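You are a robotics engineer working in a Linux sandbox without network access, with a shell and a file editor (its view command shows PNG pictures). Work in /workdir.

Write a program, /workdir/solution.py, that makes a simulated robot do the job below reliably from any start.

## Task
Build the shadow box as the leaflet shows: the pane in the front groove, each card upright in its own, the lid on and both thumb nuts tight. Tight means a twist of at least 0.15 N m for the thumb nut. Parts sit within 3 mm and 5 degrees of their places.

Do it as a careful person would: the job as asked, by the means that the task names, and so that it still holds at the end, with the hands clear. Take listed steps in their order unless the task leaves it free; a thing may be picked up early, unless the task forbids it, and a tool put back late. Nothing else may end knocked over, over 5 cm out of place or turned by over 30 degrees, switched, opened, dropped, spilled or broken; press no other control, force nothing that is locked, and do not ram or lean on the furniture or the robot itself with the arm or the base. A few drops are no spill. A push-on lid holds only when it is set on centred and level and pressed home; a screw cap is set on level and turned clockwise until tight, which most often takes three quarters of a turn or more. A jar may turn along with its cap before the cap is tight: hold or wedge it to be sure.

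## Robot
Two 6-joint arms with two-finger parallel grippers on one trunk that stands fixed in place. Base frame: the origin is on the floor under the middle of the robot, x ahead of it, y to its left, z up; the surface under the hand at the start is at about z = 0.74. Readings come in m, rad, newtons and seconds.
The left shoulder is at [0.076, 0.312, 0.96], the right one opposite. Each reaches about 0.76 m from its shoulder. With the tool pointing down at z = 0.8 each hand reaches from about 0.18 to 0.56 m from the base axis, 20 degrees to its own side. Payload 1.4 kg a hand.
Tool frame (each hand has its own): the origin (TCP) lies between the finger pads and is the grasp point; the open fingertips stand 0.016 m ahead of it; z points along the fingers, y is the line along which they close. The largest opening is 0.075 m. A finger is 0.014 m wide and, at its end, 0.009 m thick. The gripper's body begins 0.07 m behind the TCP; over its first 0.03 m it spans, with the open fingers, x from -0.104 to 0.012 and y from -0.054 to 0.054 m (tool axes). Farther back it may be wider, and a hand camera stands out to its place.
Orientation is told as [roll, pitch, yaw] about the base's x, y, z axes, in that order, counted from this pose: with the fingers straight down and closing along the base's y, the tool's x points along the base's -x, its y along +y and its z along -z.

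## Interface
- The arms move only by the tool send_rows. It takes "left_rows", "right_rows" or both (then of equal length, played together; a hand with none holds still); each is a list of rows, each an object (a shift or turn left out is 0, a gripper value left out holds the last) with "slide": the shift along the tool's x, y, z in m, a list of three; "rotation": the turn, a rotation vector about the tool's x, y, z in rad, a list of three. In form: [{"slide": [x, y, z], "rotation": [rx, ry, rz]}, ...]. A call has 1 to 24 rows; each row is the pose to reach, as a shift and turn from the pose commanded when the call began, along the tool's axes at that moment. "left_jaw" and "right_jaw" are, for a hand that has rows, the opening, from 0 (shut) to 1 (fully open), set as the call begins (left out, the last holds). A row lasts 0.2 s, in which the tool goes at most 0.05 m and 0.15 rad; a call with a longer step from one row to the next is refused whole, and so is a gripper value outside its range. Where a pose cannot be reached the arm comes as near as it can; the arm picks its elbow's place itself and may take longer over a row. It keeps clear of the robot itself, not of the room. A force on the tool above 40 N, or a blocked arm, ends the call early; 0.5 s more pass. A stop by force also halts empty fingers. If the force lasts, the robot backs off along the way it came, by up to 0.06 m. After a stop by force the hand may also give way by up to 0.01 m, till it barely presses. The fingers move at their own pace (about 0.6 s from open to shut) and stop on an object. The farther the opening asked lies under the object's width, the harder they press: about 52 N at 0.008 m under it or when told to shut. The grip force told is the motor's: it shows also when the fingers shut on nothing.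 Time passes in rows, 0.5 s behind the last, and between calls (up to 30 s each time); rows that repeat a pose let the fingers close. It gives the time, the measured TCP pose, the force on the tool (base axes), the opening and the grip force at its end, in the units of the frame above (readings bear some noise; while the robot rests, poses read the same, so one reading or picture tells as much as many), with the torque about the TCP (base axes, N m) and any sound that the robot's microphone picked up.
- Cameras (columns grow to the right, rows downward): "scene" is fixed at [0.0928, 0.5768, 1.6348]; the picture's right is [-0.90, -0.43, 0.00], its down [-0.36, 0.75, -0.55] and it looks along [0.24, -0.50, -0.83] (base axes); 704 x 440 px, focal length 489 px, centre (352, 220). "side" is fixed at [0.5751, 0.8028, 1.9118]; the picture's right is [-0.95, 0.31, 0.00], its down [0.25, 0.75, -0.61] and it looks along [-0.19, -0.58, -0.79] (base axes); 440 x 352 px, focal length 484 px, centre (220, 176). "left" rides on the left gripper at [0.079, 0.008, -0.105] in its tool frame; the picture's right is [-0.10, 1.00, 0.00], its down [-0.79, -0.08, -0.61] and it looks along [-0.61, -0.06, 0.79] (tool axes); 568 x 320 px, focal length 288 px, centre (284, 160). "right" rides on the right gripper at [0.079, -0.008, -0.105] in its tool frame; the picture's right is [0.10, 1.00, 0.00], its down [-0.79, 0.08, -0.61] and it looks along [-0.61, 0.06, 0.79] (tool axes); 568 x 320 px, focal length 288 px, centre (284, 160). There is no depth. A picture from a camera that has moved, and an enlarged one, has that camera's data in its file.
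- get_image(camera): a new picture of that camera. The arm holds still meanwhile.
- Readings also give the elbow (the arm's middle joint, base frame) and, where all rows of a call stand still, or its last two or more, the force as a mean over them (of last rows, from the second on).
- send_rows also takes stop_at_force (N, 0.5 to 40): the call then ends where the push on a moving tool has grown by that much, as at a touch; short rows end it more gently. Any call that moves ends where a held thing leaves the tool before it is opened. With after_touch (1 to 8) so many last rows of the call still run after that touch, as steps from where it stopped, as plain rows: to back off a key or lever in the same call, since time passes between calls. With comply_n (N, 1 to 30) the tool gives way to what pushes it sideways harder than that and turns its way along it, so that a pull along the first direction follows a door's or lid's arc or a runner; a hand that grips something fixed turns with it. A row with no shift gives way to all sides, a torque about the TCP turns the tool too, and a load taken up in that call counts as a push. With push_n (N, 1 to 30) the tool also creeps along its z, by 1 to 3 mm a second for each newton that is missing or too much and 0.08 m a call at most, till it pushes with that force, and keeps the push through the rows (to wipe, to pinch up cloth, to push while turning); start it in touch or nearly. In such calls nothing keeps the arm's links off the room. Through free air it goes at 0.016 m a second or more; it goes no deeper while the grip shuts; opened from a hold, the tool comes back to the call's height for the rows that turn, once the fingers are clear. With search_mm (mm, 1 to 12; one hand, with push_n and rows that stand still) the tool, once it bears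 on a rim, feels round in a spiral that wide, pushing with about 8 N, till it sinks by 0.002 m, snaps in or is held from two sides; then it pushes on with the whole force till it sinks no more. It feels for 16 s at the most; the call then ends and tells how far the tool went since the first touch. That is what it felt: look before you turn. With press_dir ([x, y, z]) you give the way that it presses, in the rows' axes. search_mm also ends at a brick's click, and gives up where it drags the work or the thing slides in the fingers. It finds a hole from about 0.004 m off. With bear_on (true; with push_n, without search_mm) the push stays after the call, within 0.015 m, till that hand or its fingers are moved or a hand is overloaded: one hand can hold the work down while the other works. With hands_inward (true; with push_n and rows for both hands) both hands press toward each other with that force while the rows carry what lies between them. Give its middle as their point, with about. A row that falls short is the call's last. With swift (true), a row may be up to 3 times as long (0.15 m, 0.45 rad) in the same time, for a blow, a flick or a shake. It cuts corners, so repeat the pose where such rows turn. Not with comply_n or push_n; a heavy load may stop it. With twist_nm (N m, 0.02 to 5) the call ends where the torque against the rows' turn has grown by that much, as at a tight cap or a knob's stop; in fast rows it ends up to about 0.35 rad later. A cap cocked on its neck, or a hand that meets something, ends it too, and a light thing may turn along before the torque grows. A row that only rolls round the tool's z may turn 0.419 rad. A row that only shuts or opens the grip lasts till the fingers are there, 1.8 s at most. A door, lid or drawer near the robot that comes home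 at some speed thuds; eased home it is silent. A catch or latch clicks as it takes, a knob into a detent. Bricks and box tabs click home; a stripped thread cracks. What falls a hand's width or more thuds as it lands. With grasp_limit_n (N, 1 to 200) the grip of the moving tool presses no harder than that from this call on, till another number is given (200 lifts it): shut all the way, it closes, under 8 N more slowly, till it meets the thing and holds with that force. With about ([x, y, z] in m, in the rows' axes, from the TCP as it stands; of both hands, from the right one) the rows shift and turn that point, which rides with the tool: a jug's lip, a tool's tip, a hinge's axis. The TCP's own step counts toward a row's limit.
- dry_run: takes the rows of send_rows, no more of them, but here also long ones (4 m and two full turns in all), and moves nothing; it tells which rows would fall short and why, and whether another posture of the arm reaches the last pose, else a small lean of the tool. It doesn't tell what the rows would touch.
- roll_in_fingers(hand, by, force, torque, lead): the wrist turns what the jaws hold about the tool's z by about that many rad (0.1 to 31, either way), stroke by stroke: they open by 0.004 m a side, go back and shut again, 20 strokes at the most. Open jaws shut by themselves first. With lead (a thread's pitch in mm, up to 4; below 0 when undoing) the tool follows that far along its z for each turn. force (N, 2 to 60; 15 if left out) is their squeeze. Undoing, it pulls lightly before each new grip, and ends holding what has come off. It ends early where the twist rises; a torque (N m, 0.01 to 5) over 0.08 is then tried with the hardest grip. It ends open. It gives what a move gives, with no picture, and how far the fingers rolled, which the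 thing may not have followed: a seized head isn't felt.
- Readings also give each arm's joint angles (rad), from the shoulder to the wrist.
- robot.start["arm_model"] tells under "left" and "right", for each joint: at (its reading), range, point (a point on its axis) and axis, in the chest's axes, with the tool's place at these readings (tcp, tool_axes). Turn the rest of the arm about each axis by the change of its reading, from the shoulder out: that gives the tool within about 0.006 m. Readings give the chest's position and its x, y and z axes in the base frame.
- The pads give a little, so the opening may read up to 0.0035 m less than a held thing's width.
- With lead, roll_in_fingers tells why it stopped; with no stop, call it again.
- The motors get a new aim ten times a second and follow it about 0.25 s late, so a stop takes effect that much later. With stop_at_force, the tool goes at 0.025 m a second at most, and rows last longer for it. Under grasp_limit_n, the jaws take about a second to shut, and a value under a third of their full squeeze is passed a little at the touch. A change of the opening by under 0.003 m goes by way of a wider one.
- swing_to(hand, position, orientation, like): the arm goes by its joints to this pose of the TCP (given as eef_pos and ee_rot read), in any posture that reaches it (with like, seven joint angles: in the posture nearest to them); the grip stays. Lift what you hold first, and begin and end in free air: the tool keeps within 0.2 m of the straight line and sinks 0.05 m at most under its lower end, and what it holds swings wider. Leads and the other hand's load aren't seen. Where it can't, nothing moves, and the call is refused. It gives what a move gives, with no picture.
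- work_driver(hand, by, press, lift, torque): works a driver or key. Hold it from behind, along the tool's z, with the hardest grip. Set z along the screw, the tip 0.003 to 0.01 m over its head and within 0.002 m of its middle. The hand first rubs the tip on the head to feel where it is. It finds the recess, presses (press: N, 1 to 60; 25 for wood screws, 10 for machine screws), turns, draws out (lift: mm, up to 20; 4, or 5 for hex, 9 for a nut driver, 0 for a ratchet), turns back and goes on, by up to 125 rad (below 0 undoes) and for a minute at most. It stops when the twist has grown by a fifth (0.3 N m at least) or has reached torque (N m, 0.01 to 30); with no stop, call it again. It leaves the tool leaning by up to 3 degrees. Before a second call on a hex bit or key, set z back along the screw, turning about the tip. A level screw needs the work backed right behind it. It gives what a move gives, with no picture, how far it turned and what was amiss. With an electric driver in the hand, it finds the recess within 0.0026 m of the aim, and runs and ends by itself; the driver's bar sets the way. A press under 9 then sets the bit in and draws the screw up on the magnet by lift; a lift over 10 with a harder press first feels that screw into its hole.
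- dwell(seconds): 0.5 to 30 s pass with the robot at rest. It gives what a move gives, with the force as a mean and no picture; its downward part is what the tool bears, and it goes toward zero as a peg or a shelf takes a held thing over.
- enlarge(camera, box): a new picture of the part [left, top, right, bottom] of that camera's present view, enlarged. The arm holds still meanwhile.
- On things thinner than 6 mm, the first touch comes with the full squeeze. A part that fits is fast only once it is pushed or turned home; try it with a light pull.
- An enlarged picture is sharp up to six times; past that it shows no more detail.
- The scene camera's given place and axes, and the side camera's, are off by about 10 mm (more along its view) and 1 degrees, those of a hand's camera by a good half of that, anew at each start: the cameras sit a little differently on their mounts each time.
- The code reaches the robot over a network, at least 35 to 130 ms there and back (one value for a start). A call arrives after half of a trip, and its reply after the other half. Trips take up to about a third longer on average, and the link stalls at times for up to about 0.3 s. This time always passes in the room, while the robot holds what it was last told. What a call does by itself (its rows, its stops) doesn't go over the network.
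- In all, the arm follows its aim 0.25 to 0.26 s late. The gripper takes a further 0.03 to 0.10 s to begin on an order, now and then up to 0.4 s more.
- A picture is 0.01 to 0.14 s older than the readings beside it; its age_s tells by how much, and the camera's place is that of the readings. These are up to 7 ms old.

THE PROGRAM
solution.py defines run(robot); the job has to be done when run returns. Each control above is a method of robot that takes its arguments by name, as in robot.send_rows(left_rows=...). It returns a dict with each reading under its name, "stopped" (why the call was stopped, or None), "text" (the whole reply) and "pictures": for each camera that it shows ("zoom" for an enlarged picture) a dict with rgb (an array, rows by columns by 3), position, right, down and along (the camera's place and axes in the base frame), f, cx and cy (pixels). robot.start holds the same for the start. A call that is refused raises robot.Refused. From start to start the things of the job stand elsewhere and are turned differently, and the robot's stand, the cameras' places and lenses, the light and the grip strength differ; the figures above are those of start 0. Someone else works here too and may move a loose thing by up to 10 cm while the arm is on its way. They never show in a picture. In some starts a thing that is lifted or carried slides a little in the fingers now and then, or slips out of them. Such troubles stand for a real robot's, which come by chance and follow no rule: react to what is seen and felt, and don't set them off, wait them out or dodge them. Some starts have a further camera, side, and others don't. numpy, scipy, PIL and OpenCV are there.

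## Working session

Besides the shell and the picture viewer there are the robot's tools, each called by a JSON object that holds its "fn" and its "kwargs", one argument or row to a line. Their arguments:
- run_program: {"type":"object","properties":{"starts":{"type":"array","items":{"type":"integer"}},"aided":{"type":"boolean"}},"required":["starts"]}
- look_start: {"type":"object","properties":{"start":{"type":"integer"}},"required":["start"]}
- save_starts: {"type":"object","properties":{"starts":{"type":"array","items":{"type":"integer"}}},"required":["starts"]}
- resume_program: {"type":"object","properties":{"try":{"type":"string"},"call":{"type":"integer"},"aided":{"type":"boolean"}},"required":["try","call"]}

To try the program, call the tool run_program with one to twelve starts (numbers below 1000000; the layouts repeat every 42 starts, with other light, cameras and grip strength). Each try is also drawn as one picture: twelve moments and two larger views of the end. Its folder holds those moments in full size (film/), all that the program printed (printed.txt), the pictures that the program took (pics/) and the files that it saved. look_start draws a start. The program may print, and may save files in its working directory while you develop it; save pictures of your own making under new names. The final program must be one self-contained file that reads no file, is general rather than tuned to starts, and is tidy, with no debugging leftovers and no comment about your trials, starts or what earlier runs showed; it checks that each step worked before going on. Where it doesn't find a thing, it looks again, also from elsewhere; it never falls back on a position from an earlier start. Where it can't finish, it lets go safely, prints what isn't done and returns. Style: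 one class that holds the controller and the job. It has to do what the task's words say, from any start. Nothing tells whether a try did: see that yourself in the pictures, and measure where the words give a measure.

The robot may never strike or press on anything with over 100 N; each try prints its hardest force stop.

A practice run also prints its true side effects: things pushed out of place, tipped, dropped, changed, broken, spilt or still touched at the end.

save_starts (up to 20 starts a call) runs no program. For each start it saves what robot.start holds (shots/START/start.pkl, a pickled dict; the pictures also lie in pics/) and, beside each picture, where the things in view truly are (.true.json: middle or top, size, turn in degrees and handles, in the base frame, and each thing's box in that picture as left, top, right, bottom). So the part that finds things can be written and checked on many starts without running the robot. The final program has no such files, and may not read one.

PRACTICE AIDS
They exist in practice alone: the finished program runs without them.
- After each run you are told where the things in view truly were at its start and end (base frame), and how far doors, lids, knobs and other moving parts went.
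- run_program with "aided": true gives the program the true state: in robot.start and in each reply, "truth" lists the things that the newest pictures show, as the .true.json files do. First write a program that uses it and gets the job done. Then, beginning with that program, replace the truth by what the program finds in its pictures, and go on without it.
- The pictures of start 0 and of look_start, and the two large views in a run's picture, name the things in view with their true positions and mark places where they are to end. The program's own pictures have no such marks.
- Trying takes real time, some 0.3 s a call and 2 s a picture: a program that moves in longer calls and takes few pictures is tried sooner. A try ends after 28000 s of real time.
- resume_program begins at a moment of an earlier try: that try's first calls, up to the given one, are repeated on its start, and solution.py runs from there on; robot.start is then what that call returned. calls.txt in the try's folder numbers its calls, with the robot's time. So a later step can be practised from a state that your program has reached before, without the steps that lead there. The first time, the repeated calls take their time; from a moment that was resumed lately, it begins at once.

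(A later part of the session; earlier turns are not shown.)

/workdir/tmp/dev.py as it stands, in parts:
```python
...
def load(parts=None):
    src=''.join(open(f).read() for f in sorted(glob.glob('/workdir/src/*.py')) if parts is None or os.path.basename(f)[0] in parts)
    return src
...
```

```bash
cd /workdir; awk '/before first nut/{f=1} f' runs/034_start269/log.txt | grep -v "  find " | cut -c1-180 | head -60
```

```text
338   588s ==  before first nut real 1299s cpu 228s
338   588s GRASP first nut right [3 -2 19] tilt 13
339   592s     travel r [0.233 -0.328 0.814] left [0.9 -1.6 -0.5] room 0.64 free 40 w 44.1
341   594s     slide r [2.4 -3.6 -31.7] left [-1.4 0.9 0.3][0.3 0.1 0.5] F [0.4 0.2 1.7] w 44.1
342   596s     slide r [1.5 -0.3 -24.6] left [-0.5 1.9 -0.2][0.3 -0.0 0.1] F [-0.2 -0.3 0.5] w 44.1
343   597s     slide r [1.7 1.0 0.1] left [0.0 -0.2 -0.2][0.2 0.2 0.2] F [-0.8 -0.4 -0.5] w 44.1
344   598s   grasped True w 24.3
345   600s     slide r [0.0 0.0 130.0] left [1.2 -0.6 -1.0][0.2 0.1 -0.3] F [-0.2 0.2 -0.9] w 24.3
346   604s     travel l [0.307 0.244 1.172] left [-2.7 0.1 1.8] room 0.14 free 100 w 75.1
348   610s     travel r [0.208 -0.031 0.930] left [3.6 -2.6 0.2] room 0.30 free 33 w 24.3
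349   614s     travel l [0.317 0.135 0.939] left [-0.8 -0.5 -0.5] room 0.13 free 62 w 75.1
352   615s   ALIGN False [3.2 -5.9 40.5][-0.4 -0.2 -0.5] mid believed [3.2 -5.9 40.5] true [2.9 -5.1 43.0] tilt 1
353   618s     slide r [0.0 0.0 5.0] left [0.4 0.6 -0.4][-0.0 0.0 -0.0] F [-0.7 0.1 -1.1] w 24.3
355   620s     travel r [0.207 -0.030 0.932] left [1.3 -0.4 0.2] room 0.28 free 33 w 24.3
356   622s     travel l [0.308 0.156 0.973] left [2.1 0.5 0.1] room 0.16 free 41 w 75.1
359   623s   ALIGN False [2.5 -5.5 42.5][0.7 -0.2 -0.2] mid believed [2.5 -5.6 42.5] true [1.8 -4.2 45.0] tilt 1
360   626s     slide r [0.0 0.0 5.0] left [1.0 -0.4 -0.8][0.1 -0.1 0.2] F [0.3 -0.7 -1.5] w 24.3
362   628s     travel r [0.208 -0.030 0.931] left [1.6 -0.0 0.1] room 0.29 free 33 w 24.3
363   629s     travel l [0.309 0.156 0.973] left [1.0 0.6 -0.4] room 0.16 free 43 w 75.1
366   630s   ALIGN False [2.0 -4.2 41.3][0.5 -0.2 0.2] mid believed [2.0 -4.3 41.3] true [1.7 -3.2 44.0] tilt 1
367   633s     slide r [0.0 0.0 5.0] left [0.8 -0.2 -1.1][-0.1 0.1 0.1] F [0.5 -0.4 -0.5] w 24.3
369   635s     travel r [0.208 -0.030 0.931] left [-0.4 1.0 -1.9] room 0.29 free 35 w 24.3
370   637s     travel l [0.306 0.216 0.962] left [-1.6 0.6 0.8] room 0.13 free 85 w 75.1
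373   638s   ALIGN False [-0.2 -4.0 43.2][0.4 0.1 -0.2] mid believed [-0.2 -4.0 43.2] true [-0.4 -2.4 46.0] tilt 1
374   640s     slide r [0.0 0.0 5.0] left [-0.4 0.3 -0.9][0.1 -0.0 0.0] F [-1.0 0.2 -0.7] w 24.3
376   642s     travel r [0.207 -0.031 0.931] left [-0.3 0.8 -1.4] room 0.29 free 35 w 24.3
377   644s     travel l [0.305 0.215 0.963] left [-2.0 -1.1 1.0] room 0.14 free 87 w 75.1
380   645s   ALIGN False [-0.3 -2.7 42.9][0.4 -0.0 -0.2] mid believed [-0.3 -2.8 42.9] true [-0.5 -1.4 46.0] tilt 1
381   648s     slide r [0.0 0.0 5.0] left [0.2 -0.1 -1.2][-0.1 0.1 -0.0] F [0.7 1.7 -1.0] w 24.3
383   649s     travel r [0.208 -0.030 0.931] left [0.2 0.2 -1.3] room 0.29 free 34 w 24.3
384   652s     travel l [0.310 0.155 0.974] left [2.7 -0.7 0.5] room 0.16 free 43 w 75.1
387   652s   ALIGN False [-0.5 -3.7 43.3][0.2 0.1 -0.2] mid believed [-0.5 -3.7 43.3] true [-1.4 -2.5 46.0] tilt 1
388   656s     slide r [0.0 0.0 5.0] left [-0.4 -0.0 -1.4][0.1 -0.1 -0.1] F [-0.5 -0.5 -1.2] w 24.3
390   659s     travel l [0.281 0.250 1.086] left [-0.6 0.8 -1.1] room 0.14 free 61 w 75.1
391   661s     slide r [0.0 0.0 45.8] left [-0.0 0.4 0.7][0.1 -0.1 0.3] F [0.3 0.4 -1.6] w 24.3
393   667s     travel r [0.235 -0.330 0.793] left [1.4 2.7 -0.3] room 0.66 free 35 w 24.3
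394   668s     slide r [1.4 2.7 -0.3] left [0.1 2.6 0.3][-0.7 0.4 0.2] F [1.2 -1.4 -1.1] w 24.3
395   669s     slide r [1.7 2.0 -0.3] left [-0.5 1.9 -0.0][-0.5 0.2 0.2] F [-0.4 0.8 0.7] w 24.3
396   669s     slide r [1.7 1.1 -0.1] left [-0.0 1.0 0.4][-0.2 0.2 0.2] F [-1.2 1.1 0.8] w 24.3
397   672s     slide r [0.6 0.8 -35.4] left [0.9 -0.7 0.1][-0.1 0.3 -0.2] F [-0.2 -0.4 3.4] w 24.3
399   674s     slide r [0.0 0.0 60.0] left [-0.6 -0.6 -1.5][0.0 -0.1 0.0] F [0.6 -0.1 -2.2] w 44.4
400   676s     travel r [0.239 -0.347 1.014] left [-1.3 -0.7 0.0] room 0.14 free 63 w 75.0
400   676s DONE ['backing', 'sky', 'mountain', 'hill', 'village', 'fir', 'snow', 'pane', 'lid']
400   676s end real 1395s cpu 254s
```

```bash
cd /workdir; awk '/before first nut/{f=1} f' runs/034_start258/log.txt | grep -v "  find \|  roll\|regrip\|    slide" | cut -c1-180 | head -50; grep -n "nut\|^.*box \[" runs/034_start258/log.txt | grep err
```

```text
350   575s ==  before first nut real 1232s cpu 200s
350   575s GRASP first nut right [-0 0 20] tilt -0
351   580s     travel l [0.304 0.231 1.299] left [1.3 2.6 1.3] room 0.14 free 100 w 74.8
352   583s     travel r [0.283 -0.178 0.817] left [0.6 -0.1 1.5] room 0.78 free 43 w 44.0
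356   588s   grasped True w 23.2
358   596s     travel r [0.307 -0.011 0.929] left [-0.8 -0.6 -0.6] room 0.28 free 34 w 23.2
359   599s     travel l [0.219 0.206 1.023] left [2.1 0.5 -1.0] room 0.17 free 55 w 74.8
362   600s   ALIGN True [0.7 -3.4 43.4][0.5 0.5 0.1] mid believed [0.7 -3.5 43.4] true [1.1 -3.3 43.0] tilt 1
366   604s   ALIGN True [1.7 0.5 12.2][0.5 0.8 0.0] mid believed [1.8 0.4 12.2] true [1.4 0.2 12.0] tilt 0
371   608s   ALIGN True [0.3 -0.0 13.3][-0.2 0.3 0.1] mid believed [0.4 0.0 13.3] true [0.5 -0.2 13.0] tilt 1
374   611s   ALIGN True [0.6 -0.2 6.5][0.5 0.7 -0.1] mid believed [0.7 -0.3 6.5] true [0.5 -0.2 6.0] tilt 0
375   615s     travel l [0.325 0.294 1.073] left [1.5 1.5 3.3] room 0.54 free 88 w 74.8
465   825s   ! send_rows | stopped in row 16 (right hand): the torque grew by the amount asked; the commanded pose is now the measured one
471   839s   ! send_rows | stopped in row 14 (right hand): the torque grew by the amount asked; the commanded pose is now the measured one
471   839s   TIGHTEN True [0.9 0.4 1.0][0.6 0.8 9.6] true [-0.5 0.6 0.0] yaw -109.0 tilt 0 box [0.373, -0.041] 150.0
474   846s     travel l [0.377 0.160 0.937] left [-0.7 0.5 -0.0] room 0.10 free 28 w 74.8
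477   846s   INSPECT first nut [0.2 0.2 0.2] true [0.2 -0.2 0.0] yaw -118.0 tilt 0 box [0.373, -0.041] 150.0
477   846s ==  before second nut real 1515s cpu 222s
477   846s GRASP second nut right [0 -0 20] tilt -0
478   851s     travel r [0.337 -0.207 0.816] left [1.9 0.8 -0.9] room 0.14 free 33 w 43.9
484   859s   grasped False w 44.2
484   859s GRASP second nut right [-0 0 20] tilt -0
486   866s     travel r [0.337 -0.206 0.814] left [0.3 0.3 -1.0] room 0.85 free 45 w 44.2
487   866s   grasped False w 44.2
488   868s     travel l [0.313 0.229 1.177] left [-0.5 0.9 0.9] room 0.14 free 100 w 74.8
489   871s     travel r [0.331 -0.240 1.022] left [-1.1 -0.2 -0.6] room 0.54 free 100 w 74.8
489   871s DONE ['backing', 'sky', 'mountain', 'hill', 'village', 'fir', 'snow', 'pane', 'lid', 'first nut']
489   871s end real 1528s cpu 224s
15: 45    63s box [0.376 -0.037 0.740] -173 err [2.8 -8.1 2.0] -0.5 tilt 0 ['studs']
19: 45    63s first nut [0.283 -0.178 0.742] -1 err [-0.7 -8.1 2.2] 69.3 tilt 0 []
20: 45    63s second nut [0.337 -0.207 0.742] -1 err [-0.9 -8.2 1.8] -78.0 tilt 0 []
```

```bash
cd /workdir; awk '/before second nut/{f=1} f' runs/034_start258/log.txt | cut -c1-180 | head -50; awk '/before first nut/{f=1} f' runs/034_start269/log.txt | cut -c1-180 | sed -n 10,40p
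```

```text
477   846s ==  before second nut real 1515s cpu 222s
477   846s GRASP second nut right [0 -0 20] tilt -0
478   851s     travel r [0.337 -0.207 0.816] left [1.9 0.8 -0.9] room 0.14 free 33 w 43.9
479   851s   find second nut [479] share 0.45 n 40 [-0.2 1.3 -2.5][-0.0 -0.1 0.3] 0.1s
479   851s   find second nut [479] share 0.45 n 40 [-0.2 1.3 -2.5][-0.0 -0.1 0.3] 0.2s
480   853s     slide r [1.6 2.1 -34.4] left [0.4 -2.1 0.3][0.1 -0.0 -0.5] F [-1.4 -0.2 0.9] w 43.9
481   855s     slide r [1.7 1.3 -24.3] left [0.5 -0.5 -0.3][0.0 0.0 -0.4] F [0.5 -0.2 1.2] w 43.9
484   859s     slide r [0.0 0.0 55.0] left [0.4 0.6 -1.8][-0.0 -0.0 0.2] F [0.9 0.3 -1.4] w 44.2
484   859s   grasped False w 44.2
484   859s GRASP second nut right [-0 0 20] tilt -0
486   866s     travel r [0.337 -0.206 0.814] left [0.3 0.3 -1.0] room 0.85 free 45 w 44.2
487   866s   find second nut [487] share 0.00 n 0 [0.0 -0.0 0.7][0.0 0.1 0.0] 0.1s
487   866s   find second nut [487] share 0.55 n 48 [43.8 27.1 2.3][-0.0 -0.1 0.2] 0.1s
487   866s   grasped False w 44.2
488   868s     travel l [0.313 0.229 1.177] left [-0.5 0.9 0.9] room 0.14 free 100 w 74.8
489   871s     travel r [0.331 -0.240 1.022] left [-1.1 -0.2 -0.6] room 0.54 free 100 w 74.8
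489   871s DONE ['backing', 'sky', 'mountain', 'hill', 'village', 'fir', 'snow', 'pane', 'lid', 'first nut']
489   871s end real 1528s cpu 224s
346   604s     travel l [0.307 0.244 1.172] left [-2.7 0.1 1.8] room 0.14 free 100 w 75.1
348   610s     travel r [0.208 -0.031 0.930] left [3.6 -2.6 0.2] room 0.30 free 33 w 24.3
349   614s     travel l [0.317 0.135 0.939] left [-0.8 -0.5 -0.5] room 0.13 free 62 w 75.1
352   615s   find box [351] share 0.61 n 350 [-1.8 0.1 0.9][-0.2 0.3 -0.1] 0.7s
352   615s   find box [352] share 0.55 n 117 [-1.7 -2.8 1.1][0.2 0.1 0.1] 0.4s
352   615s   find right [352, 351] share 0.30 n 39 [-3.3 0.2 4.5][-0.1 -2.0 0.0] 0.1s
352   615s   find right [352, 351] share 0.43 n 42 [3.3 0.0 -3.0][0.0 -2.9 0.0] 0.6s
352   615s   ALIGN False [3.2 -5.9 40.5][-0.4 -0.2 -0.5] mid believed [3.2 -5.9 40.5] true [2.9 -5.1 43.0] tilt 1
353   618s     slide r [0.0 0.0 5.0] left [0.4 0.6 -0.4][-0.0 0.0 -0.0] F [-0.7 0.1 -1.1] w 24.3
354   618s   find box [354] share 0.57 n 324 [0.6 3.0 0.5][-0.7 0.1 -0.0] 0.5s
355   620s     travel r [0.207 -0.030 0.932] left [1.3 -0.4 0.2] room 0.28 free 33 w 24.3
356   622s     travel l [0.308 0.156 0.973] left [2.1 0.5 0.1] room 0.16 free 41 w 75.1
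359   623s   find box [358] share 0.58 n 369 [1.0 0.7 -1.2][0.3 -0.1 0.3] 0.5s
359   623s   find box [359] share 0.55 n 120 [-0.8 -3.7 -0.7][0.6 -0.1 -0.0] 0.4s
359   623s   find right [359, 358] share 0.30 n 37 [-2.9 0.2 4.3][-0.1 -2.7 0.0] 0.1s
359   623s   find right [359, 358] share 0.44 n 40 [-3.3 0.2 -1.1][-0.0 23.8 0.0] 0.6s
359   623s   ALIGN False [2.5 -5.5 42.5][0.7 -0.2 -0.2] mid believed [2.5 -5.6 42.5] true [1.8 -4.2 45.0] tilt 1
360   626s     slide r [0.0 0.0 5.0] left [1.0 -0.4 -0.8][0.1 -0.1 0.2] F [0.3 -0.7 -1.5] w 24.3
361   626s   find box [361] share 0.53 n 338 [2.2 4.3 0.0][-0.4 -0.1 0.3] 0.5s
362   628s     travel r [0.208 -0.030 0.931] left [1.6 -0.0 0.1] room 0.29 free 33 w 24.3
363   629s     travel l [0.309 0.156 0.973] left [1.0 0.6 -0.4] room 0.16 free 43 w 75.1
366   630s   find box [365] share 0.57 n 364 [-0.3 -0.4 -0.5][0.1 0.2 -0.1] 0.6s
366   630s   find box [366] share 0.54 n 118 [-1.5 -3.2 1.0][0.5 0.0 -0.3] 0.5s
366   630s   find right [366, 365] share 0.29 n 36 [-3.1 0.2 4.4][-0.1 -2.4 0.0] 0.1s
366   630s   find right [366, 365] share 0.47 n 45 [3.2 0.0 -3.0][-0.0 -1.9 0.0] 0.7s
366   630s   ALIGN False [2.0 -4.2 41.3][0.5 -0.2 0.2] mid believed [2.0 -4.3 41.3] true [1.7 -3.2 44.0] tilt 1
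367   633s     slide r [0.0 0.0 5.0] left [0.8 -0.2 -1.1][-0.1 0.1 0.1] F [0.5 -0.4 -0.5] w 24.3
368   633s   find box [368] share 0.54 n 345 [1.4 3.4 -1.2][-0.3 0.1 0.0] 0.4s
369   635s     travel r [0.208 -0.030 0.931] left [-0.4 1.0 -1.9] room 0.29 free 35 w 24.3
370   637s     travel l [0.306 0.216 0.962] left [-1.6 0.6 0.8] room 0.13 free 85 w 75.1
373   638s   find box [372] share 0.57 n 331 [-0.9 -0.3 0.3][-0.0 0.0 0.1] 0.5s
```

```bash
cd /workdir; cat src/h_sight.py
```

```text
    # ------------------------------------------------------------ seeing

    def lens(self, hand):
        """The hand's camera in the tool's frame."""
        return make_lens(self.robot.start['pictures'][hand], self.mount[hand])

    def framed(self, hand, tools, marks):
        """For each pose of the open hand, the share of the marks that its camera shows past the fingers."""
        lens, points = self.lens(hand), apply(inverse(tools), marks).reshape(-1, 3)
        shown = in_frame(lens, project(lens, points))
        for shape, pose in [(ARM[2][1], SAME), *fingers(WIDEST)]:
            shown &= ~hidden_by(shape, pose, lens.pose[:3, 3], points)
        return shown.reshape(len(tools), -1).mean(1)

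    def look(self, hand, around=None):
        """A view from the hand's camera, enlarged to just show the points, if any are given."""
        lens, scale = self.lens(hand), 1.0
        pose, size = self.tool(hand) @ lens.pose, lens.size
        if around is not None:
            pixels = np.clip(project(lens, apply(inverse(self.tool(hand)), around)), 0, size)
            scale = max(((np.ptp(pixels, axis=0) + 24) / size).max(), 0.2)
        if scale > 0.85:
            reply = self.robot.get_image(camera=hand)
        else:
            corner = np.clip((pixels.min(0) + pixels.max(0) - size * scale) / 2, 0, size * (1 - scale))
            reply = self.robot.enlarge(camera=hand, box=np.r_[corner, corner + size * scale].tolist())
        view = make_view(*reply['pictures'].values(), pose, self.gains[hand])
        view.hand, view.motors, view.opening = hand, self.joints(hand) - self.offsets[hand], self.opening(hand)
        view.arms = [self.arm(hand)[2]] + self.arm(hand)[-2:] + self.arm(OTHER[hand])
        view.blockers = view.arms
        return view

    def corners(self, *names):
        return np.vstack([apply(self.pose(name), np.vstack(self.things[name].shape.solids)) for name in names])

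    def find(self, name, views, guesses, sigma=UPRIGHT, tries=3, parts=None):
        """The best fit of a thing and its riders to the views, begun at the likeliest of the guesses."""
        parts = parts or self.parts(name)
        parts = [part for part in parts if part[0].opaque] or parts
        for view in views:
            view.blockers = view.arms + [(TRUNK, SAME)] + self.placed(self.family(name))
        starts = likely_poses(views, parts, guesses, tries) if len(guesses) > tries and parts[0][0].opaque else guesses
        if not len(starts):
            return fit([], parts, guesses[0], sigma)
        pixel = np.median([np.linalg.norm(starts[0][:3, 3] - view.pose[:3, 3]) / view.f for view in views])
        first = np.clip((20 if sigma is ANY_WAY else 8) * MM / pixel, 6, 24)
        reaches = (*np.geomspace(first, 4, 3 + (first > 12)).round(), 3, 2)
        return best_of(fit(views, parts, start, sigma, reaches, level(start) if sigma is UPRIGHT else start)
                       for start in starts)

    def viewpoints(self, hand, target, also=(), wanted=0.04):
        """Free and reachable poses from which the hand's camera sees the point just past the fingers."""
        low, high = (0, 12 * DEG, 0.24, -90 * DEG, -22 * DEG), (360 * DEG, 68 * DEG, 0.54, 90 * DEG, 22 * DEG)
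        bearing, slant, distance, roll, pan = np.random.default_rng(0).uniform(low, high, (40000, 5)).T
        sight = turn(z=bearing + np.pi / 2) @ turn(x=np.pi - slant)
        cameras = shift(*target) @ sight @ shift(z=-distance) @ turn(z=roll) @ turn(x=-14 * DEG, y=pan)
        tools = cameras @ inverse(self.mount[hand])
        joints, room = self.reach(hand, tools)
        good = np.flatnonzero((room > 0.1) & (tools[:, 2, 2] < -0.4) & (joints[:, 1] > -1.0))
        free = self.space(hand, WIDEST, also=also)(joints[good])
        good = good[free >= min(wanted, np.sort(free)[-30:].min(initial=wanted).clip(0.02))][:1200]
        odd = np.square(pan / (22 * DEG)) + 3 * np.maximum(tools[:, 2, 2] + 0.7, 0) + np.maximum(abs(joints[:, 0] - 0.3) - 1, 0)
        return SimpleNamespace(tools=tools[good], joints=joints[good], sight=sight[good, :3, 2],
                               distance=distance[good], odd=odd[good])

    def look_from(self, hand, tool, around=None):
        self.travel(hand, tool, None if self.family(hand) else WIDEST)
        self.play(hand, [self.aim[hand]])
        return self.look(hand, around)

    def look_round(self, hand, target, count, farthest=0.46):
        """So many views of a point, from postures of the arm that differ as much as can be."""
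        self.park(OTHER[hand])
        options = self.viewpoints(hand, target)
        plain = np.argsort(options.odd + 10 * np.maximum(options.distance - farthest, 0))[:250]
        features = np.c_[options.joints * [1, 1, 1, 1, 1.5, 0.6], options.sight][plain]
        chosen = sorted(plain[spread_out(features, count + 1)[1:]], key=lambda k: options.joints[k, 5])
        return [self.look_from(hand, options.tools[index]) for index in chosen]

    def overview(self, hand, place):
        x, y, lean, inward = place
        return self.look_from(hand, standing(x, -y * SIDE[hand], inward * DEG * SIDE[hand], 1.0) @ DOWN @ turn(y=lean * DEG))

    def table_poses(self, step=8 * MM, turns=np.arange(0, 360, 10) * DEG):
        return standing(*grid(np.arange(0.14, 0.66, step), np.arange(-0.54, 0.38, step), turns).T)

    def poses_near(self, pose, radius, step, turns):
        x, y, yaw = grid(*[np.arange(-radius, radius + step / 2, step)] * 2, turns).T
        return shift(x, y) @ pose @ turn(z=yaw)

    # ------------------------------------------------------------ calibration and survey

    def calibrate_mount(self, hand, views):
        """Finds how the camera sits on the hand from where it shows the open fingers."""
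        own = [SimpleNamespace(**{**vars(view), 'pose': self.mount[hand], 'blockers': [(ARM[2][1], SAME)]})
               for view in views if view.hand == hand]
        parts = fingers(own[0].opening)
        start = likely_poses(own, parts, shift(*grid(*[np.arange(-15, 16, 2) * MM] * 3).T), 1)[0]
        found = fit(own, parts, start, [10 * MM] * 3 + [0.15 * DEG] * 3, (14, 9, 6, 4, 4), SAME)
        if found.share < 0.3:
            raise Stuck(f'the {hand} camera does not show the fingers')
        self.mount[hand] = inverse(found.pose) @ self.mount[hand]

    def aim_views(self, views):
        """Gives views the camera poses that follow from the calibration."""
        for view in views:
            joints = view.motors + self.offsets[view.hand]
            view.pose = link_poses(view.hand, joints)[2] @ self.mount[view.hand]
            view.arms = view.arms[3:]
            own = arm_parts(view.hand, joints, view.opening)
            view.arms = [own[2]] + own[-2:] + view.arms

    def calibrate_joints(self, views, radius):
        """Finds each joint's offset, and the box, such that all views agree on where the box stands."""
        box, corners = self.pose('box'), grid((-0.089, 0.089), (-0.056, 0.056), (0, BOX_TOP * MM))
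        guesses = self.poses_near(box, radius, radius / 8, np.arange(-8, 9, 4) * DEG)
        fits = [(view, best_of([self.find('box', [view], guesses, ANY_WAY, 2), self.find('box', [view], [box], ANY_WAY)]))
                for view in views]
        seen = [(view, project(view, apply(found.pose, corners))) for view, found in fits
                if found.share > 0.42 and found.count > 60]
        prior = np.r_[np.tile([0.8, 0.6, 0.6, 1.6, 1.5, 2.5], 2) * DEG, np.tile([0.6 * MM] * 3 + [0.25 * DEG] * 3, 2)]

        def unpack(x):
            offsets, mounts = (x[:24] * prior).reshape(2, 2, 6)
            return (dict(zip(SIDE, offsets)), {hand: self.mount[hand] @ step_pose(m) for hand, m in zip(SIDE, mounts)},
                    box @ standing(x[24] * MM, x[25] * MM, x[26] * DEG, 0))

        def misses(x):
            offsets, mounts, pose = unpack(x)
            errors = []
            for view, pixels in seen:
                camera = link_poses(view.hand, view.motors + offsets[view.hand])[2] @ mounts[view.hand]
                errors.append(project(SimpleNamespace(pose=camera, f=view.f, centre=view.centre),
                                      apply(pose, corners)) - pixels)
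            return np.reshape(errors, (-1, 16))

        x, weights = np.zeros(27), np.ones(len(seen))
        for scale in (8, 4, 2, 1.5):
            x = least_squares(lambda y: np.r_[(misses(y) * weights[:, None]).ravel(), y[:24], y[24:] / 50], x).x
            errors = np.sqrt(np.mean(misses(x) ** 2, axis=1))
            weights = 1 / (1 + (errors / scale) ** 2)
        self.offsets, self.mount, box = unpack(x)
        self.put('box', box)
        self.aim_views(views)
        return [view for (view, _), error in zip(seen, errors) if error < 2]

    def find_box(self, views):
        """A first idea of where the box stands, before the arms are calibrated."""
        parts = [(SHAPES['box'], SAME), (SHAPES['studs'], SAME)]
        best = (0, None)
        for guess in likely_poses(views, parts[:1], self.table_poses(12 * MM, np.arange(0, 360, 15) * DEG), 6):
            near = self.poses_near(guess, 0.04, 8 * MM, np.arange(-10, 11, 5) * DEG)
            fits = [self.find('box', [view], near, ANY_WAY, 1, parts) for view in views]
            found = max(fits, key=lambda f: f.count * f.share ** 2)
            if found.share > 0.45:
                best = max(best, (sum(f.count * f.share ** 2 for f in fits), found.pose), key=lambda pair: pair[0])
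        if best[1] is not None:
            self.put('box', level(best[1]))
            self.put('studs', self.pose('box'), 'box')

    def calibrate(self):
        """Looks at the box from many postures of each arm. Gives the views."""
        views = [self.overview(hand, OVERVIEWS[0]) for hand in SIDE]
        for place in OVERVIEWS[1:]:
            views += [self.overview(hand, place) for hand in SIDE]
            for hand in SIDE:
                self.calibrate_mount(hand, views)
            self.aim_views(views)
            self.find_box(views)
            if 'box' in self.things:
                break
        else:
            raise Stuck('the box was not found')
        for _ in range(3):
            for hand in SIDE:
                views += self.look_round(hand, apply(self.pose('box'), [0, 0, 0.07]), 5)
            self.calibrate_joints(views, 0.048)
            either_way = [self.find('box', views, [pose], BETWEEN_HANDS) for pose in self.pose('box') @ FACINGS]
            self.put('box', level(best_of(either_way).pose))
            agreeing = [view.hand for view in self.calibrate_joints(views, 0.008)]
            if min(agreeing.count(hand) for hand in SIDE) >= 4:
                return views
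        raise Stuck('the arms could not be calibrated on the box')

    def mat_edge(self, views, strips):
        """The index of the last of these rows of points that lies on the mat."""
        mat, seen = np.zeros(len(strips)), np.full(len(strips), 3.0)
        for view in views:
            pixels = project(view, strips)
            sight = in_frame(view, pixels) * (1 - sample(covered(view, view.arms + self.placed()), pixels))
            mat += (likeness(MAT, sample(view.image, pixels)) * sight).sum(1)
            seen += sight.sum(1)
        return np.argmax(np.cumsum(mat / seen - 0.25))

    def find_room(self, views):
        """Finds the table's near edge, the wall beyond the mat's right edge, and the leaflet."""
        xs, ys = np.arange(0.28, 0.05, -0.01), np.arange(-0.38, -0.8, -0.01)
        across = grid(xs, np.arange(-0.35, 0.25, 0.02), (TABLE,)).reshape(len(xs), -1, 3)
        lengthwise = grid(np.arange(0.25, 0.56, 0.02), ys, (TABLE,)).reshape(-1, len(ys), 3).swapaxes(0, 1)
        self.table_edge = xs[self.mat_edge(views, across)]
        self.unseen = [slab((-1, 2), (-2, min(ys[self.mat_edge(views, lengthwise)] - 0.01, -0.435)), (0, 2))]
        guesses = grid(np.arange(0.54, 0.8, 0.008), np.arange(-0.35, 0.3, 0.015), np.arange(-105, -74, 3) * DEG)
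        for view in views:
            view.blockers = view.arms + self.placed()
        leaflet = likely_poses(views, [(SHAPES['leaflet'], SAME)], standing(*guesses.T), 1)
        if leaflet:
            self.put('leaflet', leaflet[0])
        else:
            self.unseen.append(slab((0.68, 2), (-2, 2), (0, 1.03)))

    def seek(self, name, views):
        """Seeks a thing on the table, clear of the others: round its last place if it had one, else everywhere."""
        step, new = (4 if name in NUTS else 8) * MM, name not in self.things
        if new:
            shape, sheets = SHAPES[name.split()[-1]], HOLDERS.get(name, ())
            parts = [(shape, SAME)] + [(SHAPES[sheet], slot) for sheet, slot in zip(sheets, IN_SLOTS)]
            guesses = self.table_poses(step, np.arange(0, TURNS.get(name, 360), 9) * DEG)
        else:
            parts, turns = self.parts(name), np.arange(-63, 64, 9) * (name not in NUTS)
            guesses = self.poses_near(level(self.pose(name)), 0.136, step, np.unique(turns) * DEG)
        taken, middle = blocks_of(self.placed(self.family(name))), np.array([[0, 0, 0.003, 0.013]])
        found = self.find(name, views, guesses[clearance(moved_balls(guesses, middle), taken) > 0], parts=parts)
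        alone = best_of(self.find(name, [view], [found.pose], BETWEEN_HANDS, parts=parts) for view in views)
        if not trusted(alone) or colour_score(views, parts, found.pose[None])[0] < 0.2:
            return False
        if new or gap(found.pose, self.pose(name))[0] > 0.025:
            self.homes[name] = level(found.pose)
        self.put(name, found.pose, shape=parts[0][0])
        for sheet, slot in zip(HOLDERS.get(name, ()) * new, IN_SLOTS):
            self.put(sheet, found.pose @ slot, name)
        return True

    def refind(self, name, views):
        """The best fit of a thing that stands on the table, near where it is thought to be."""
        found = self.find(name, views, [self.pose(name)])
        if found.share < 0.45:
            near = self.poses_near(self.pose(name), 40 * MM, 4 * MM, np.arange(-9, 10, 3) * DEG * (name not in NUTS))
            return clearly_better(found, self.find(name, views, near, tries=2))
        return found

    def locate(self, name, views):
        """Corrects the pose of a thing that stands on the table. False if the views do not show it."""
        found = self.refind(name, views)
        if trusted(found):
            self.put(name, found.pose)
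        return trusted(found) or self.seek(name, views)

    def hunt(self, name):
        """Looks for a thing that has left its place, from one overview after another."""
        views = []
        for place in OVERVIEWS:
            views += [self.overview(hand, place) for hand in self.free_hands()]
            if self.seek(name, views):
                return
        raise Stuck(f'the {name} was not found again')

    def survey(self):
        """Calibrates the arms and finds everything."""
        views, missing = self.calibrate(), [*HOLDERS, 'lid', *NUTS]
        fresh = views[:4]
        for place in (*OVERVIEWS[2:], None):
            missing = [name for name in missing if not self.seek(name, views if name in NUTS else fresh)]
            if not missing:
                return self.find_room(views)
            if place:
                views += [self.overview(hand, place) for hand in SIDE]
                fresh += views[-2:]
        raise Stuck('not found: ' + ', '.join(missing))
```

```bash
cd /workdir; cat src/e_vision.py
```

```text
# ---------------------------------------------------------------- pictures

def chroma(rgb):
    logs = np.log(np.asarray(rgb, np.float32) + 12)
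    return logs[..., 0] - logs[..., 1], logs[..., 2] - logs[..., 1]


def white_balance(picture):
    """Channel gains that make the robot's dark parts grey."""
    rgb = cv2.blur(np.asarray(picture['rgb'], np.float32), (5, 5)).reshape(-1, 3)
    dark = rgb[(rgb.mean(1) > 25) & (rgb.mean(1) < 75) & (np.hypot(*chroma(rgb)) < 0.25)]
    return np.float32(np.median(dark[:, 1:2] / dark, axis=0)) if len(dark) > 100 else np.ones(3, np.float32)


def likeness(colour, rgb):
    """From 0 to 1: how well pixels suit a colour. An overexposed pixel may be further off in hue."""
    hue, leeway, palest, deepest, darkest, brightest = colour
    red, blue = chroma(rgb)
    off = abs(wrap(np.degrees(np.arctan2(blue, red)) - hue, 360))
    depth, level, glare = np.hypot(red, blue), rgb.mean(-1), np.clip(rgb.max(-1) - 220, 0, 25)
    room = [(leeway + glare - off) / 6, (depth - palest * (1 - glare / 80)) / 0.05, (deepest - depth) / 0.05,
            (level - darkest) / 20, (brightest - level) / 20]
    return np.clip(np.min(room, axis=0) + 0.5, 0, 1)


def tinted(inner, outer):
    """From 0 to 1: how much the inner pixels look like the outer ones under the pale blue veil of a clear sheet."""
    veil = inner - 0.72 * outer
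    level, blue = veil.mean(-1), veil[..., 1:].mean(-1) - veil[..., 0]
    return np.clip(np.min([(level - 12) / 12, (95 - level) / 20, (blue - 2.5) / 4, (26 - blue) / 8], axis=0) + 0.5, 0, 1)


def camera_pose(picture):
    pose = shift(*picture['position'])
    pose[:3, :3] = Rotation.from_matrix(np.array([picture['right'], picture['down'], picture['along']]).T).as_matrix()
    return pose


def make_lens(picture, pose):
    return SimpleNamespace(pose=pose, f=picture['f'], centre=np.array([picture['cx'], picture['cy']]) - 0.5,
                           size=np.array(picture['rgb'].shape[1::-1]))


def make_view(picture, pose, gains):
    """A picture with its lens, its camera's pose, and the things that may block its sight."""
    image = cv2.GaussianBlur(np.asarray(picture['rgb'], np.float32) * gains, (0, 0), 0.7)
    return SimpleNamespace(**vars(make_lens(picture, pose)), image=image, blockers=[], layers={})


def project(view, points):
    local = apply(inverse(view.pose), points)
    return local[..., :2] / np.maximum(local[..., 2:], 0.005) * view.f + view.centre


def rays(view, pixels):
    return np.c_[(pixels - view.centre) / view.f, np.ones(len(pixels))] @ view.pose[:3, :3].T


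def in_frame(view, pixels, border=2):
    return ((pixels > border) & (pixels < view.size - 1 - border)).all(-1)


def sample(image, pixels):
    pixels = np.float32(pixels)
    return cv2.remap(image, pixels[..., 0], pixels[..., 1], cv2.INTER_LINEAR, borderMode=cv2.BORDER_REPLICATE)


def covered(view, things):
    """One where the opaque ones of these (shape, pose) lie in the picture, zero elsewhere."""
    mask = np.zeros(view.image.shape[:2], np.float32)
    for shape, pose in things:
        for solid in shape.solids if shape.opaque else ():
            if (apply(inverse(view.pose) @ pose, solid)[:, 2] > 0.005).all():
                cv2.fillConvexPoly(mask, cv2.convexHull(np.int32(project(view, apply(pose, solid)).round())), 1)
    return mask


def colour_score(views, parts, poses, probes=48):
    """From 0 to 1 for each pose: how well the parts' colours fill their outlines and stay within them."""
    parts = [part for part in parts if part[0].opaque]
    within, around = np.zeros((2, len(poses), 2))
    for view in views:
        sight = 1 - covered(view, view.blockers)
        blur = 3 * MM * view.f / np.linalg.norm(poses[:, :3, 3].mean(0) - view.pose[:3, 3])
        cameras = np.float32((inverse(view.pose) @ poses)[:, :3])
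        for shape, offset in parts:
            if shape.colour not in view.layers:
                view.layers[shape.colour] = cv2.GaussianBlur(likeness(shape.colour, view.image), (0, 0), blur)
            layers = np.pad(np.dstack([view.layers[shape.colour] * sight, sight]), ((1, 1), (1, 1), (0, 0)))
            points = apply(offset, np.vstack([shape.inside[:probes], shape.outside[::48 // probes]]))
            for batch in (slice(first, first + 20000) for first in range(0, len(poses), 20000)):
                local = cameras[batch] @ np.float32(np.c_[points, np.ones(len(points))].T)
                pixels = local[:, :2] * (view.f / np.maximum(local[:, 2:], 0.005)) + np.float32(view.centre[:, None] + 1)
                found = sample(layers, pixels.swapaxes(1, 2))
                within[batch] += found[:, :probes].sum(1)
                around[batch] += found[:, probes:].sum(1)
    return within[:, 0] / (within[:, 1] + 0.4 * probes * len(parts) + 1e-9) * (1 - around[:, 0] / (around[:, 1] + 1))


def likely_poses(views, parts, poses, count):
    """The poses with the best colour scores; no two alike."""
    if len(poses) > 4000:
        poses = poses[np.argsort(-colour_score(views, parts, poses, 8))[:max(4000, len(poses) // 25)]]
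    score, best = colour_score(views, parts, poses), []
    while len(best) < count and score.max() > 0:
        best.append(poses[score.argmax()])
        near = np.linalg.norm(poses[:, :3, 3] - best[-1][:3, 3], axis=1) < 20 * MM
        score[near & (poses[:, :3, 0] @ best[-1][:3, 0] > 0.94)] = -1
    return best


def visible_edges(view, shape, pose, blockers, rough=False, limit=600):
    """The shape's edge points that the view shows (rough: on its silhouette), with their outward normals."""
    eye = view.pose[:3, 3]
    sight = apply(inverse(pose), eye) - shape.points
    faces = [(normals * sight).sum(1) > 0 for normals in (shape.first, shape.second)]
    outline = faces[0] != faces[1]
    index = np.flatnonzero(outline | (faces[0] & shape.sharp))
    index = index[in_frame(view, project(view, apply(pose, shape.points[index])))]
    points = shape.points[index]
    pixels = project(view, apply(pose, points))
    tangent = project(view, apply(pose, points + MM * shape.along[index])) - pixels
    normal = tangent[:, ::-1] * [1, -1] / np.maximum(np.linalg.norm(tangent, axis=1), 1e-9)[:, None]
    outward = project(view, apply(pose, points + MM * (shape.first + shape.second)[index])) - pixels
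    normal *= np.where((outward * normal).sum(1) < 0, -1, 1)[:, None]
    column, row = np.clip(pixels + 2.5 * normal, 0, view.size - 1).round().astype(int).T
    border = outline[index] & (covered(view, [(shape, pose)])[row, column] == 0)
    keep = np.flatnonzero(border | (not rough))
    for other, where in blockers:
        keep = keep[~hidden_by(other, where, eye, apply(pose, points[keep]))]
    if len(keep) > limit:
        keep = keep[np.linspace(0, len(keep) - 1, limit).astype(int)]
    return SimpleNamespace(points=points[keep], pixels=pixels[keep], normal=normal[keep], border=border[keep],
                           outline=outline[index][keep], length=np.linalg.norm(tangent[keep], axis=1))


def edge_candidates(view, shape, edges, reach):
    """For each edge point, offsets along its normal and how clear an edge of the shape lies there."""
    offsets = np.arange(-reach - 2.5, reach + 2.6, 0.5)
    line = edges.pixels[:, None] + offsets[None, :, None] * edges.normal[:, None]
    tangent = (edges.normal[:, ::-1] * [1, -1])[:, None]
    colours = sum(sample(view.image, line + k * tangent) for k in (-2, -1, 0, 1, 2)) / 5
    level = np.sqrt(colours[:, 1:-1].mean(-1) + 20) / 11
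    slope = np.linalg.norm(colours[:, 2:] - colours[:, :-2], axis=-1) / level
    before, peak, after = slope[:, 3:-5], slope[:, 4:-4], slope[:, 5:-3]
    offsets = offsets[5:-5] + 0.25 * np.clip((before - after) / np.minimum(before + after - 2 * peak, -1e-6), -1, 1)
    if shape.opaque:
        alike = likeness(shape.colour, colours)
        inner, outer = np.maximum(alike[:, :-10], alike[:, 2:-8]), alike[:, 10:]
        suits = np.where(edges.outline[:, None], inner, np.minimum(inner, outer))
        suits = np.where(edges.border[:, None], inner * (1 - 0.75 * np.minimum(outer, alike[:, 8:-2])), suits)
    else:
        suits = np.where(edges.outline[:, None], tinted(colours[:, :-10], colours[:, 10:]), 0.5)
    clear = np.clip((peak - 1.5) / 5, 0, 1) * (peak > before) * (peak >= after) * suits
    return offsets, clear * (1 + 0.25 * np.log1p(peak / 10))


def fit(views, parts, pose, sigma, reaches=(6, 4, 3, 2), prior=None):
    """Moves the pose of a rigid group of (shape, offset) till its edges lie on those in the views.

    sigma: how far it may stray from the prior, along and about its own axes. reaches: how far
    edges are sought in each round, in pixels. Gives the pose, the share of the visible edge
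    points that are matched, their number, and how firmly the pose is held (as a matrix root).
    """
    prior = pose if prior is None else prior
    stiffness = np.diag(1 / np.square(sigma))
    for reach in reaches:
        sets, placed = [], [(shape, pose @ offset) for shape, offset in parts]
        for view, (shape, offset) in itertools.product(views, parts):
            edges = visible_edges(view, shape, pose @ offset, view.blockers + placed, reach > 3)
            if len(edges.points) > 3:
                edges.points = apply(offset, edges.points)
                sets.append((view, edges, *edge_candidates(view, shape, edges, reach)))
        if not sets:
            return SimpleNamespace(pose=pose, share=0.0, count=0, firm=np.sqrt(stiffness))
        for width in (0.7 * reach, 0.45 * reach, 0.3 * reach):
            normal_matrix, pull, matched = stiffness.copy(), stiffness @ step_between(pose, prior), []
            for view, edges, offsets, clear in sets:
                local = apply(inverse(view.pose) @ pose, edges.points)
                moved = ((project(view, apply(pose, edges.points)) - edges.pixels) * edges.normal).sum(1)
                miss = offsets - moved[:, None]
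                merit = clear / (1 + np.square(miss / width)) ** 2
                best = merit.argmax(1)[:, None]
                weight, error = (np.take_along_axis(a, best, 1)[:, 0] for a in (merit, miss))
                slope = np.c_[edges.normal, -(edges.normal * local[:, :2]).sum(1) / local[:, 2]] * view.f / local[:, 2:]
                slope = slope @ view.pose[:3, :3].T @ pose[:3, :3]
                rows = np.c_[slope, np.cross(edges.points, slope)]
                weight = weight / (2.0 * width) ** 2
                normal_matrix += rows.T @ (rows * weight[:, None])
                pull += rows.T @ (error * weight)
                matched.append((np.minimum(clear, 1) * np.exp(-0.5 * np.square(miss / 0.8))).max(1))
            pose = pose @ step_pose(np.linalg.solve(normal_matrix, pull))
    matched = np.concatenate(matched)
    spread = np.linalg.inv(normal_matrix) + np.diag(np.square([0.15 * MM] * 3 + [0.08 * DEG] * 3))
    return SimpleNamespace(pose=pose, share=matched.mean(), count=matched.sum(),
                           firm=np.linalg.inv(np.linalg.cholesky(spread)))


def reconcile(near, far):
    """The poses of two things on which two views agree best, given both fits in each; the far camera may be anywhere."""
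    fits = [*near, *far]

    def poses(x):
        first, second, third = (found.pose @ step_pose(step) for found, step in zip(fits, x.reshape(3, 6)))
        return first, second, third, third @ inverse(first) @ second

    def misses(x):
        return np.concatenate([found.firm @ step_between(found.pose, pose) for found, pose in zip(fits, poses(x))])

    return poses(least_squares(misses, np.zeros(18), x_scale=MM).x)[:2]


def best_of(fits):
    return max(fits, key=lambda found: found.count * found.share)


def clearly_better(found, other):
    """The first of two fits, unless the other one matches clearly more edges."""
    return other if other.count > 1.12 * found.count + 10 else found


def trusted(found):
    return found.share > 0.33 and found.count > 18
```

```bash
cd /workdir; cat > tmp/mont.py <<'E'
import sys, cv2, numpy as np
cols = int(sys.argv[1]); ims = [cv2.imread(p) for p in sys.argv[2:]]
h, w = ims[0].shape[:2]; ims = [cv2.resize(i, (w, h)) for i in ims]
ims = ims + [np.zeros_like(ims[0])] * (-len(ims) % cols)
cv2.imwrite('/workdir/tmp/a.png', np.vstack([np.hstack(ims[i:i + cols]) for i in range(0, len(ims), cols)]))
E
python tmp/mont.py 2 runs/034_start258/f479_secondnut.jpg runs/034_start258/f487_secondnut.jpg runs/034_start269/f352_right.jpg runs/034_start269/f351_right.jpg runs/034_start64/f478_right.jpg runs/034_start64/f477_right.jpg
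python - <<'E'
import pickle
st, calls = pickle.load(open('/workdir/runs/034_start258/dump.pkl','rb'))[:2]
for c in calls:
    if 478 <= c[0] <= 487:
        r = c[3]; print(c[0], c[1], r.get('t'), r.get('right_grip_width'), r.get('right_eef_pos'), [ (t['name'], t['centre']) for t in r.get('truth', []) if 'nut' in t['name']])
print(calls[-1][3]['text'][:1500])
E
```

```text
478 send_rows 851.0 0.0439 [0.3326, -0.2025, 0.8173] [('thumb nut', [0.304, -0.001, 0.874])]
479 get_image None None None [('thumb nut', [0.304, -0.001, 0.874]), ('thumb nut', [0.338, -0.199, 0.747])]
480 send_rows 853.2 0.0439 [0.3326, -0.2012, 0.7835] [('thumb nut', [0.304, -0.001, 0.874]), ('thumb nut', [0.382, -0.171, 0.747])]
481 send_rows 854.8 0.0439 [0.3332, -0.2, 0.7584] [('thumb nut', [0.304, -0.001, 0.874]), ('thumb nut', [0.382, -0.171, 0.747])]
482 send_rows 856.3 0.0 [0.3323, -0.2002, 0.7578] [('thumb nut', [0.304, -0.001, 0.874]), ('thumb nut', [0.382, -0.171, 0.747])]
483 send_rows 857.7 0.0442 [0.3324, -0.2004, 0.7575] [('thumb nut', [0.304, -0.001, 0.874]), ('thumb nut', [0.382, -0.171, 0.747])]
484 send_rows 859.0 0.0442 [0.3321, -0.1999, 0.8102] [('thumb nut', [0.304, -0.001, 0.874]), ('thumb nut', [0.382, -0.171, 0.747])]
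485 send_rows 864.6 0.0442 [0.3201, -0.202, 0.8177] [('thumb nut', [0.304, -0.001, 0.874]), ('thumb nut', [0.382, -0.171, 0.747])]
486 send_rows 865.6 0.0442 [0.3373, -0.198, 0.817] [('thumb nut', [0.304, -0.001, 0.874]), ('thumb nut', [0.382, -0.171, 0.747])]
487 get_image None None None [('thumb nut', [0.304, -0.001, 0.874]), ('thumb nut', [0.382, -0.171, 0.747])]
t: 870.8
left_eef_pos: [0.309, 0.2356, 1.1757]
left_ee_rot: [0.004, -0.689, -0.264]
left_ft_force: [-0.3, -0.1, -0.4]
left_wrist_torque: [0.01, -0.02, -0.01]
left_grip_width: 0.0748
left_finger_force: 0.1
left_joint angles: [0.253, -0.25, 0.0, 1.302, 1.4, 1.567, -0.009]
left_elbow: [0.0145, 0.3096, 1.216]
right_eef_pos: [0.3311, -0.2308, 1.0242]
right_ee_rot: [0.009, -0.494, 0.237]
right_ft_force: [0.4, 0.0, -1.3]
right_wrist_torque: [0.03, 0.0, -0.05]
right_grip_width: 0.0748
right_finger_force: 0.0
right_joint angles: [0.246, -0.248, 0.0, 1.897, 0.998, 1.567, 0.009]
right_elbow: [0.0161, -0.3126, 1.2194]
right joints allow a turn about the tool's z of: [2.094, -2.094]
chest position: [0.0001, -0.0, 0.96]
chest axes: [[1.0, 0.0, 0.0], [0.0, 1.0, 0.0], [0.0, 0.0, 1.0]]
```

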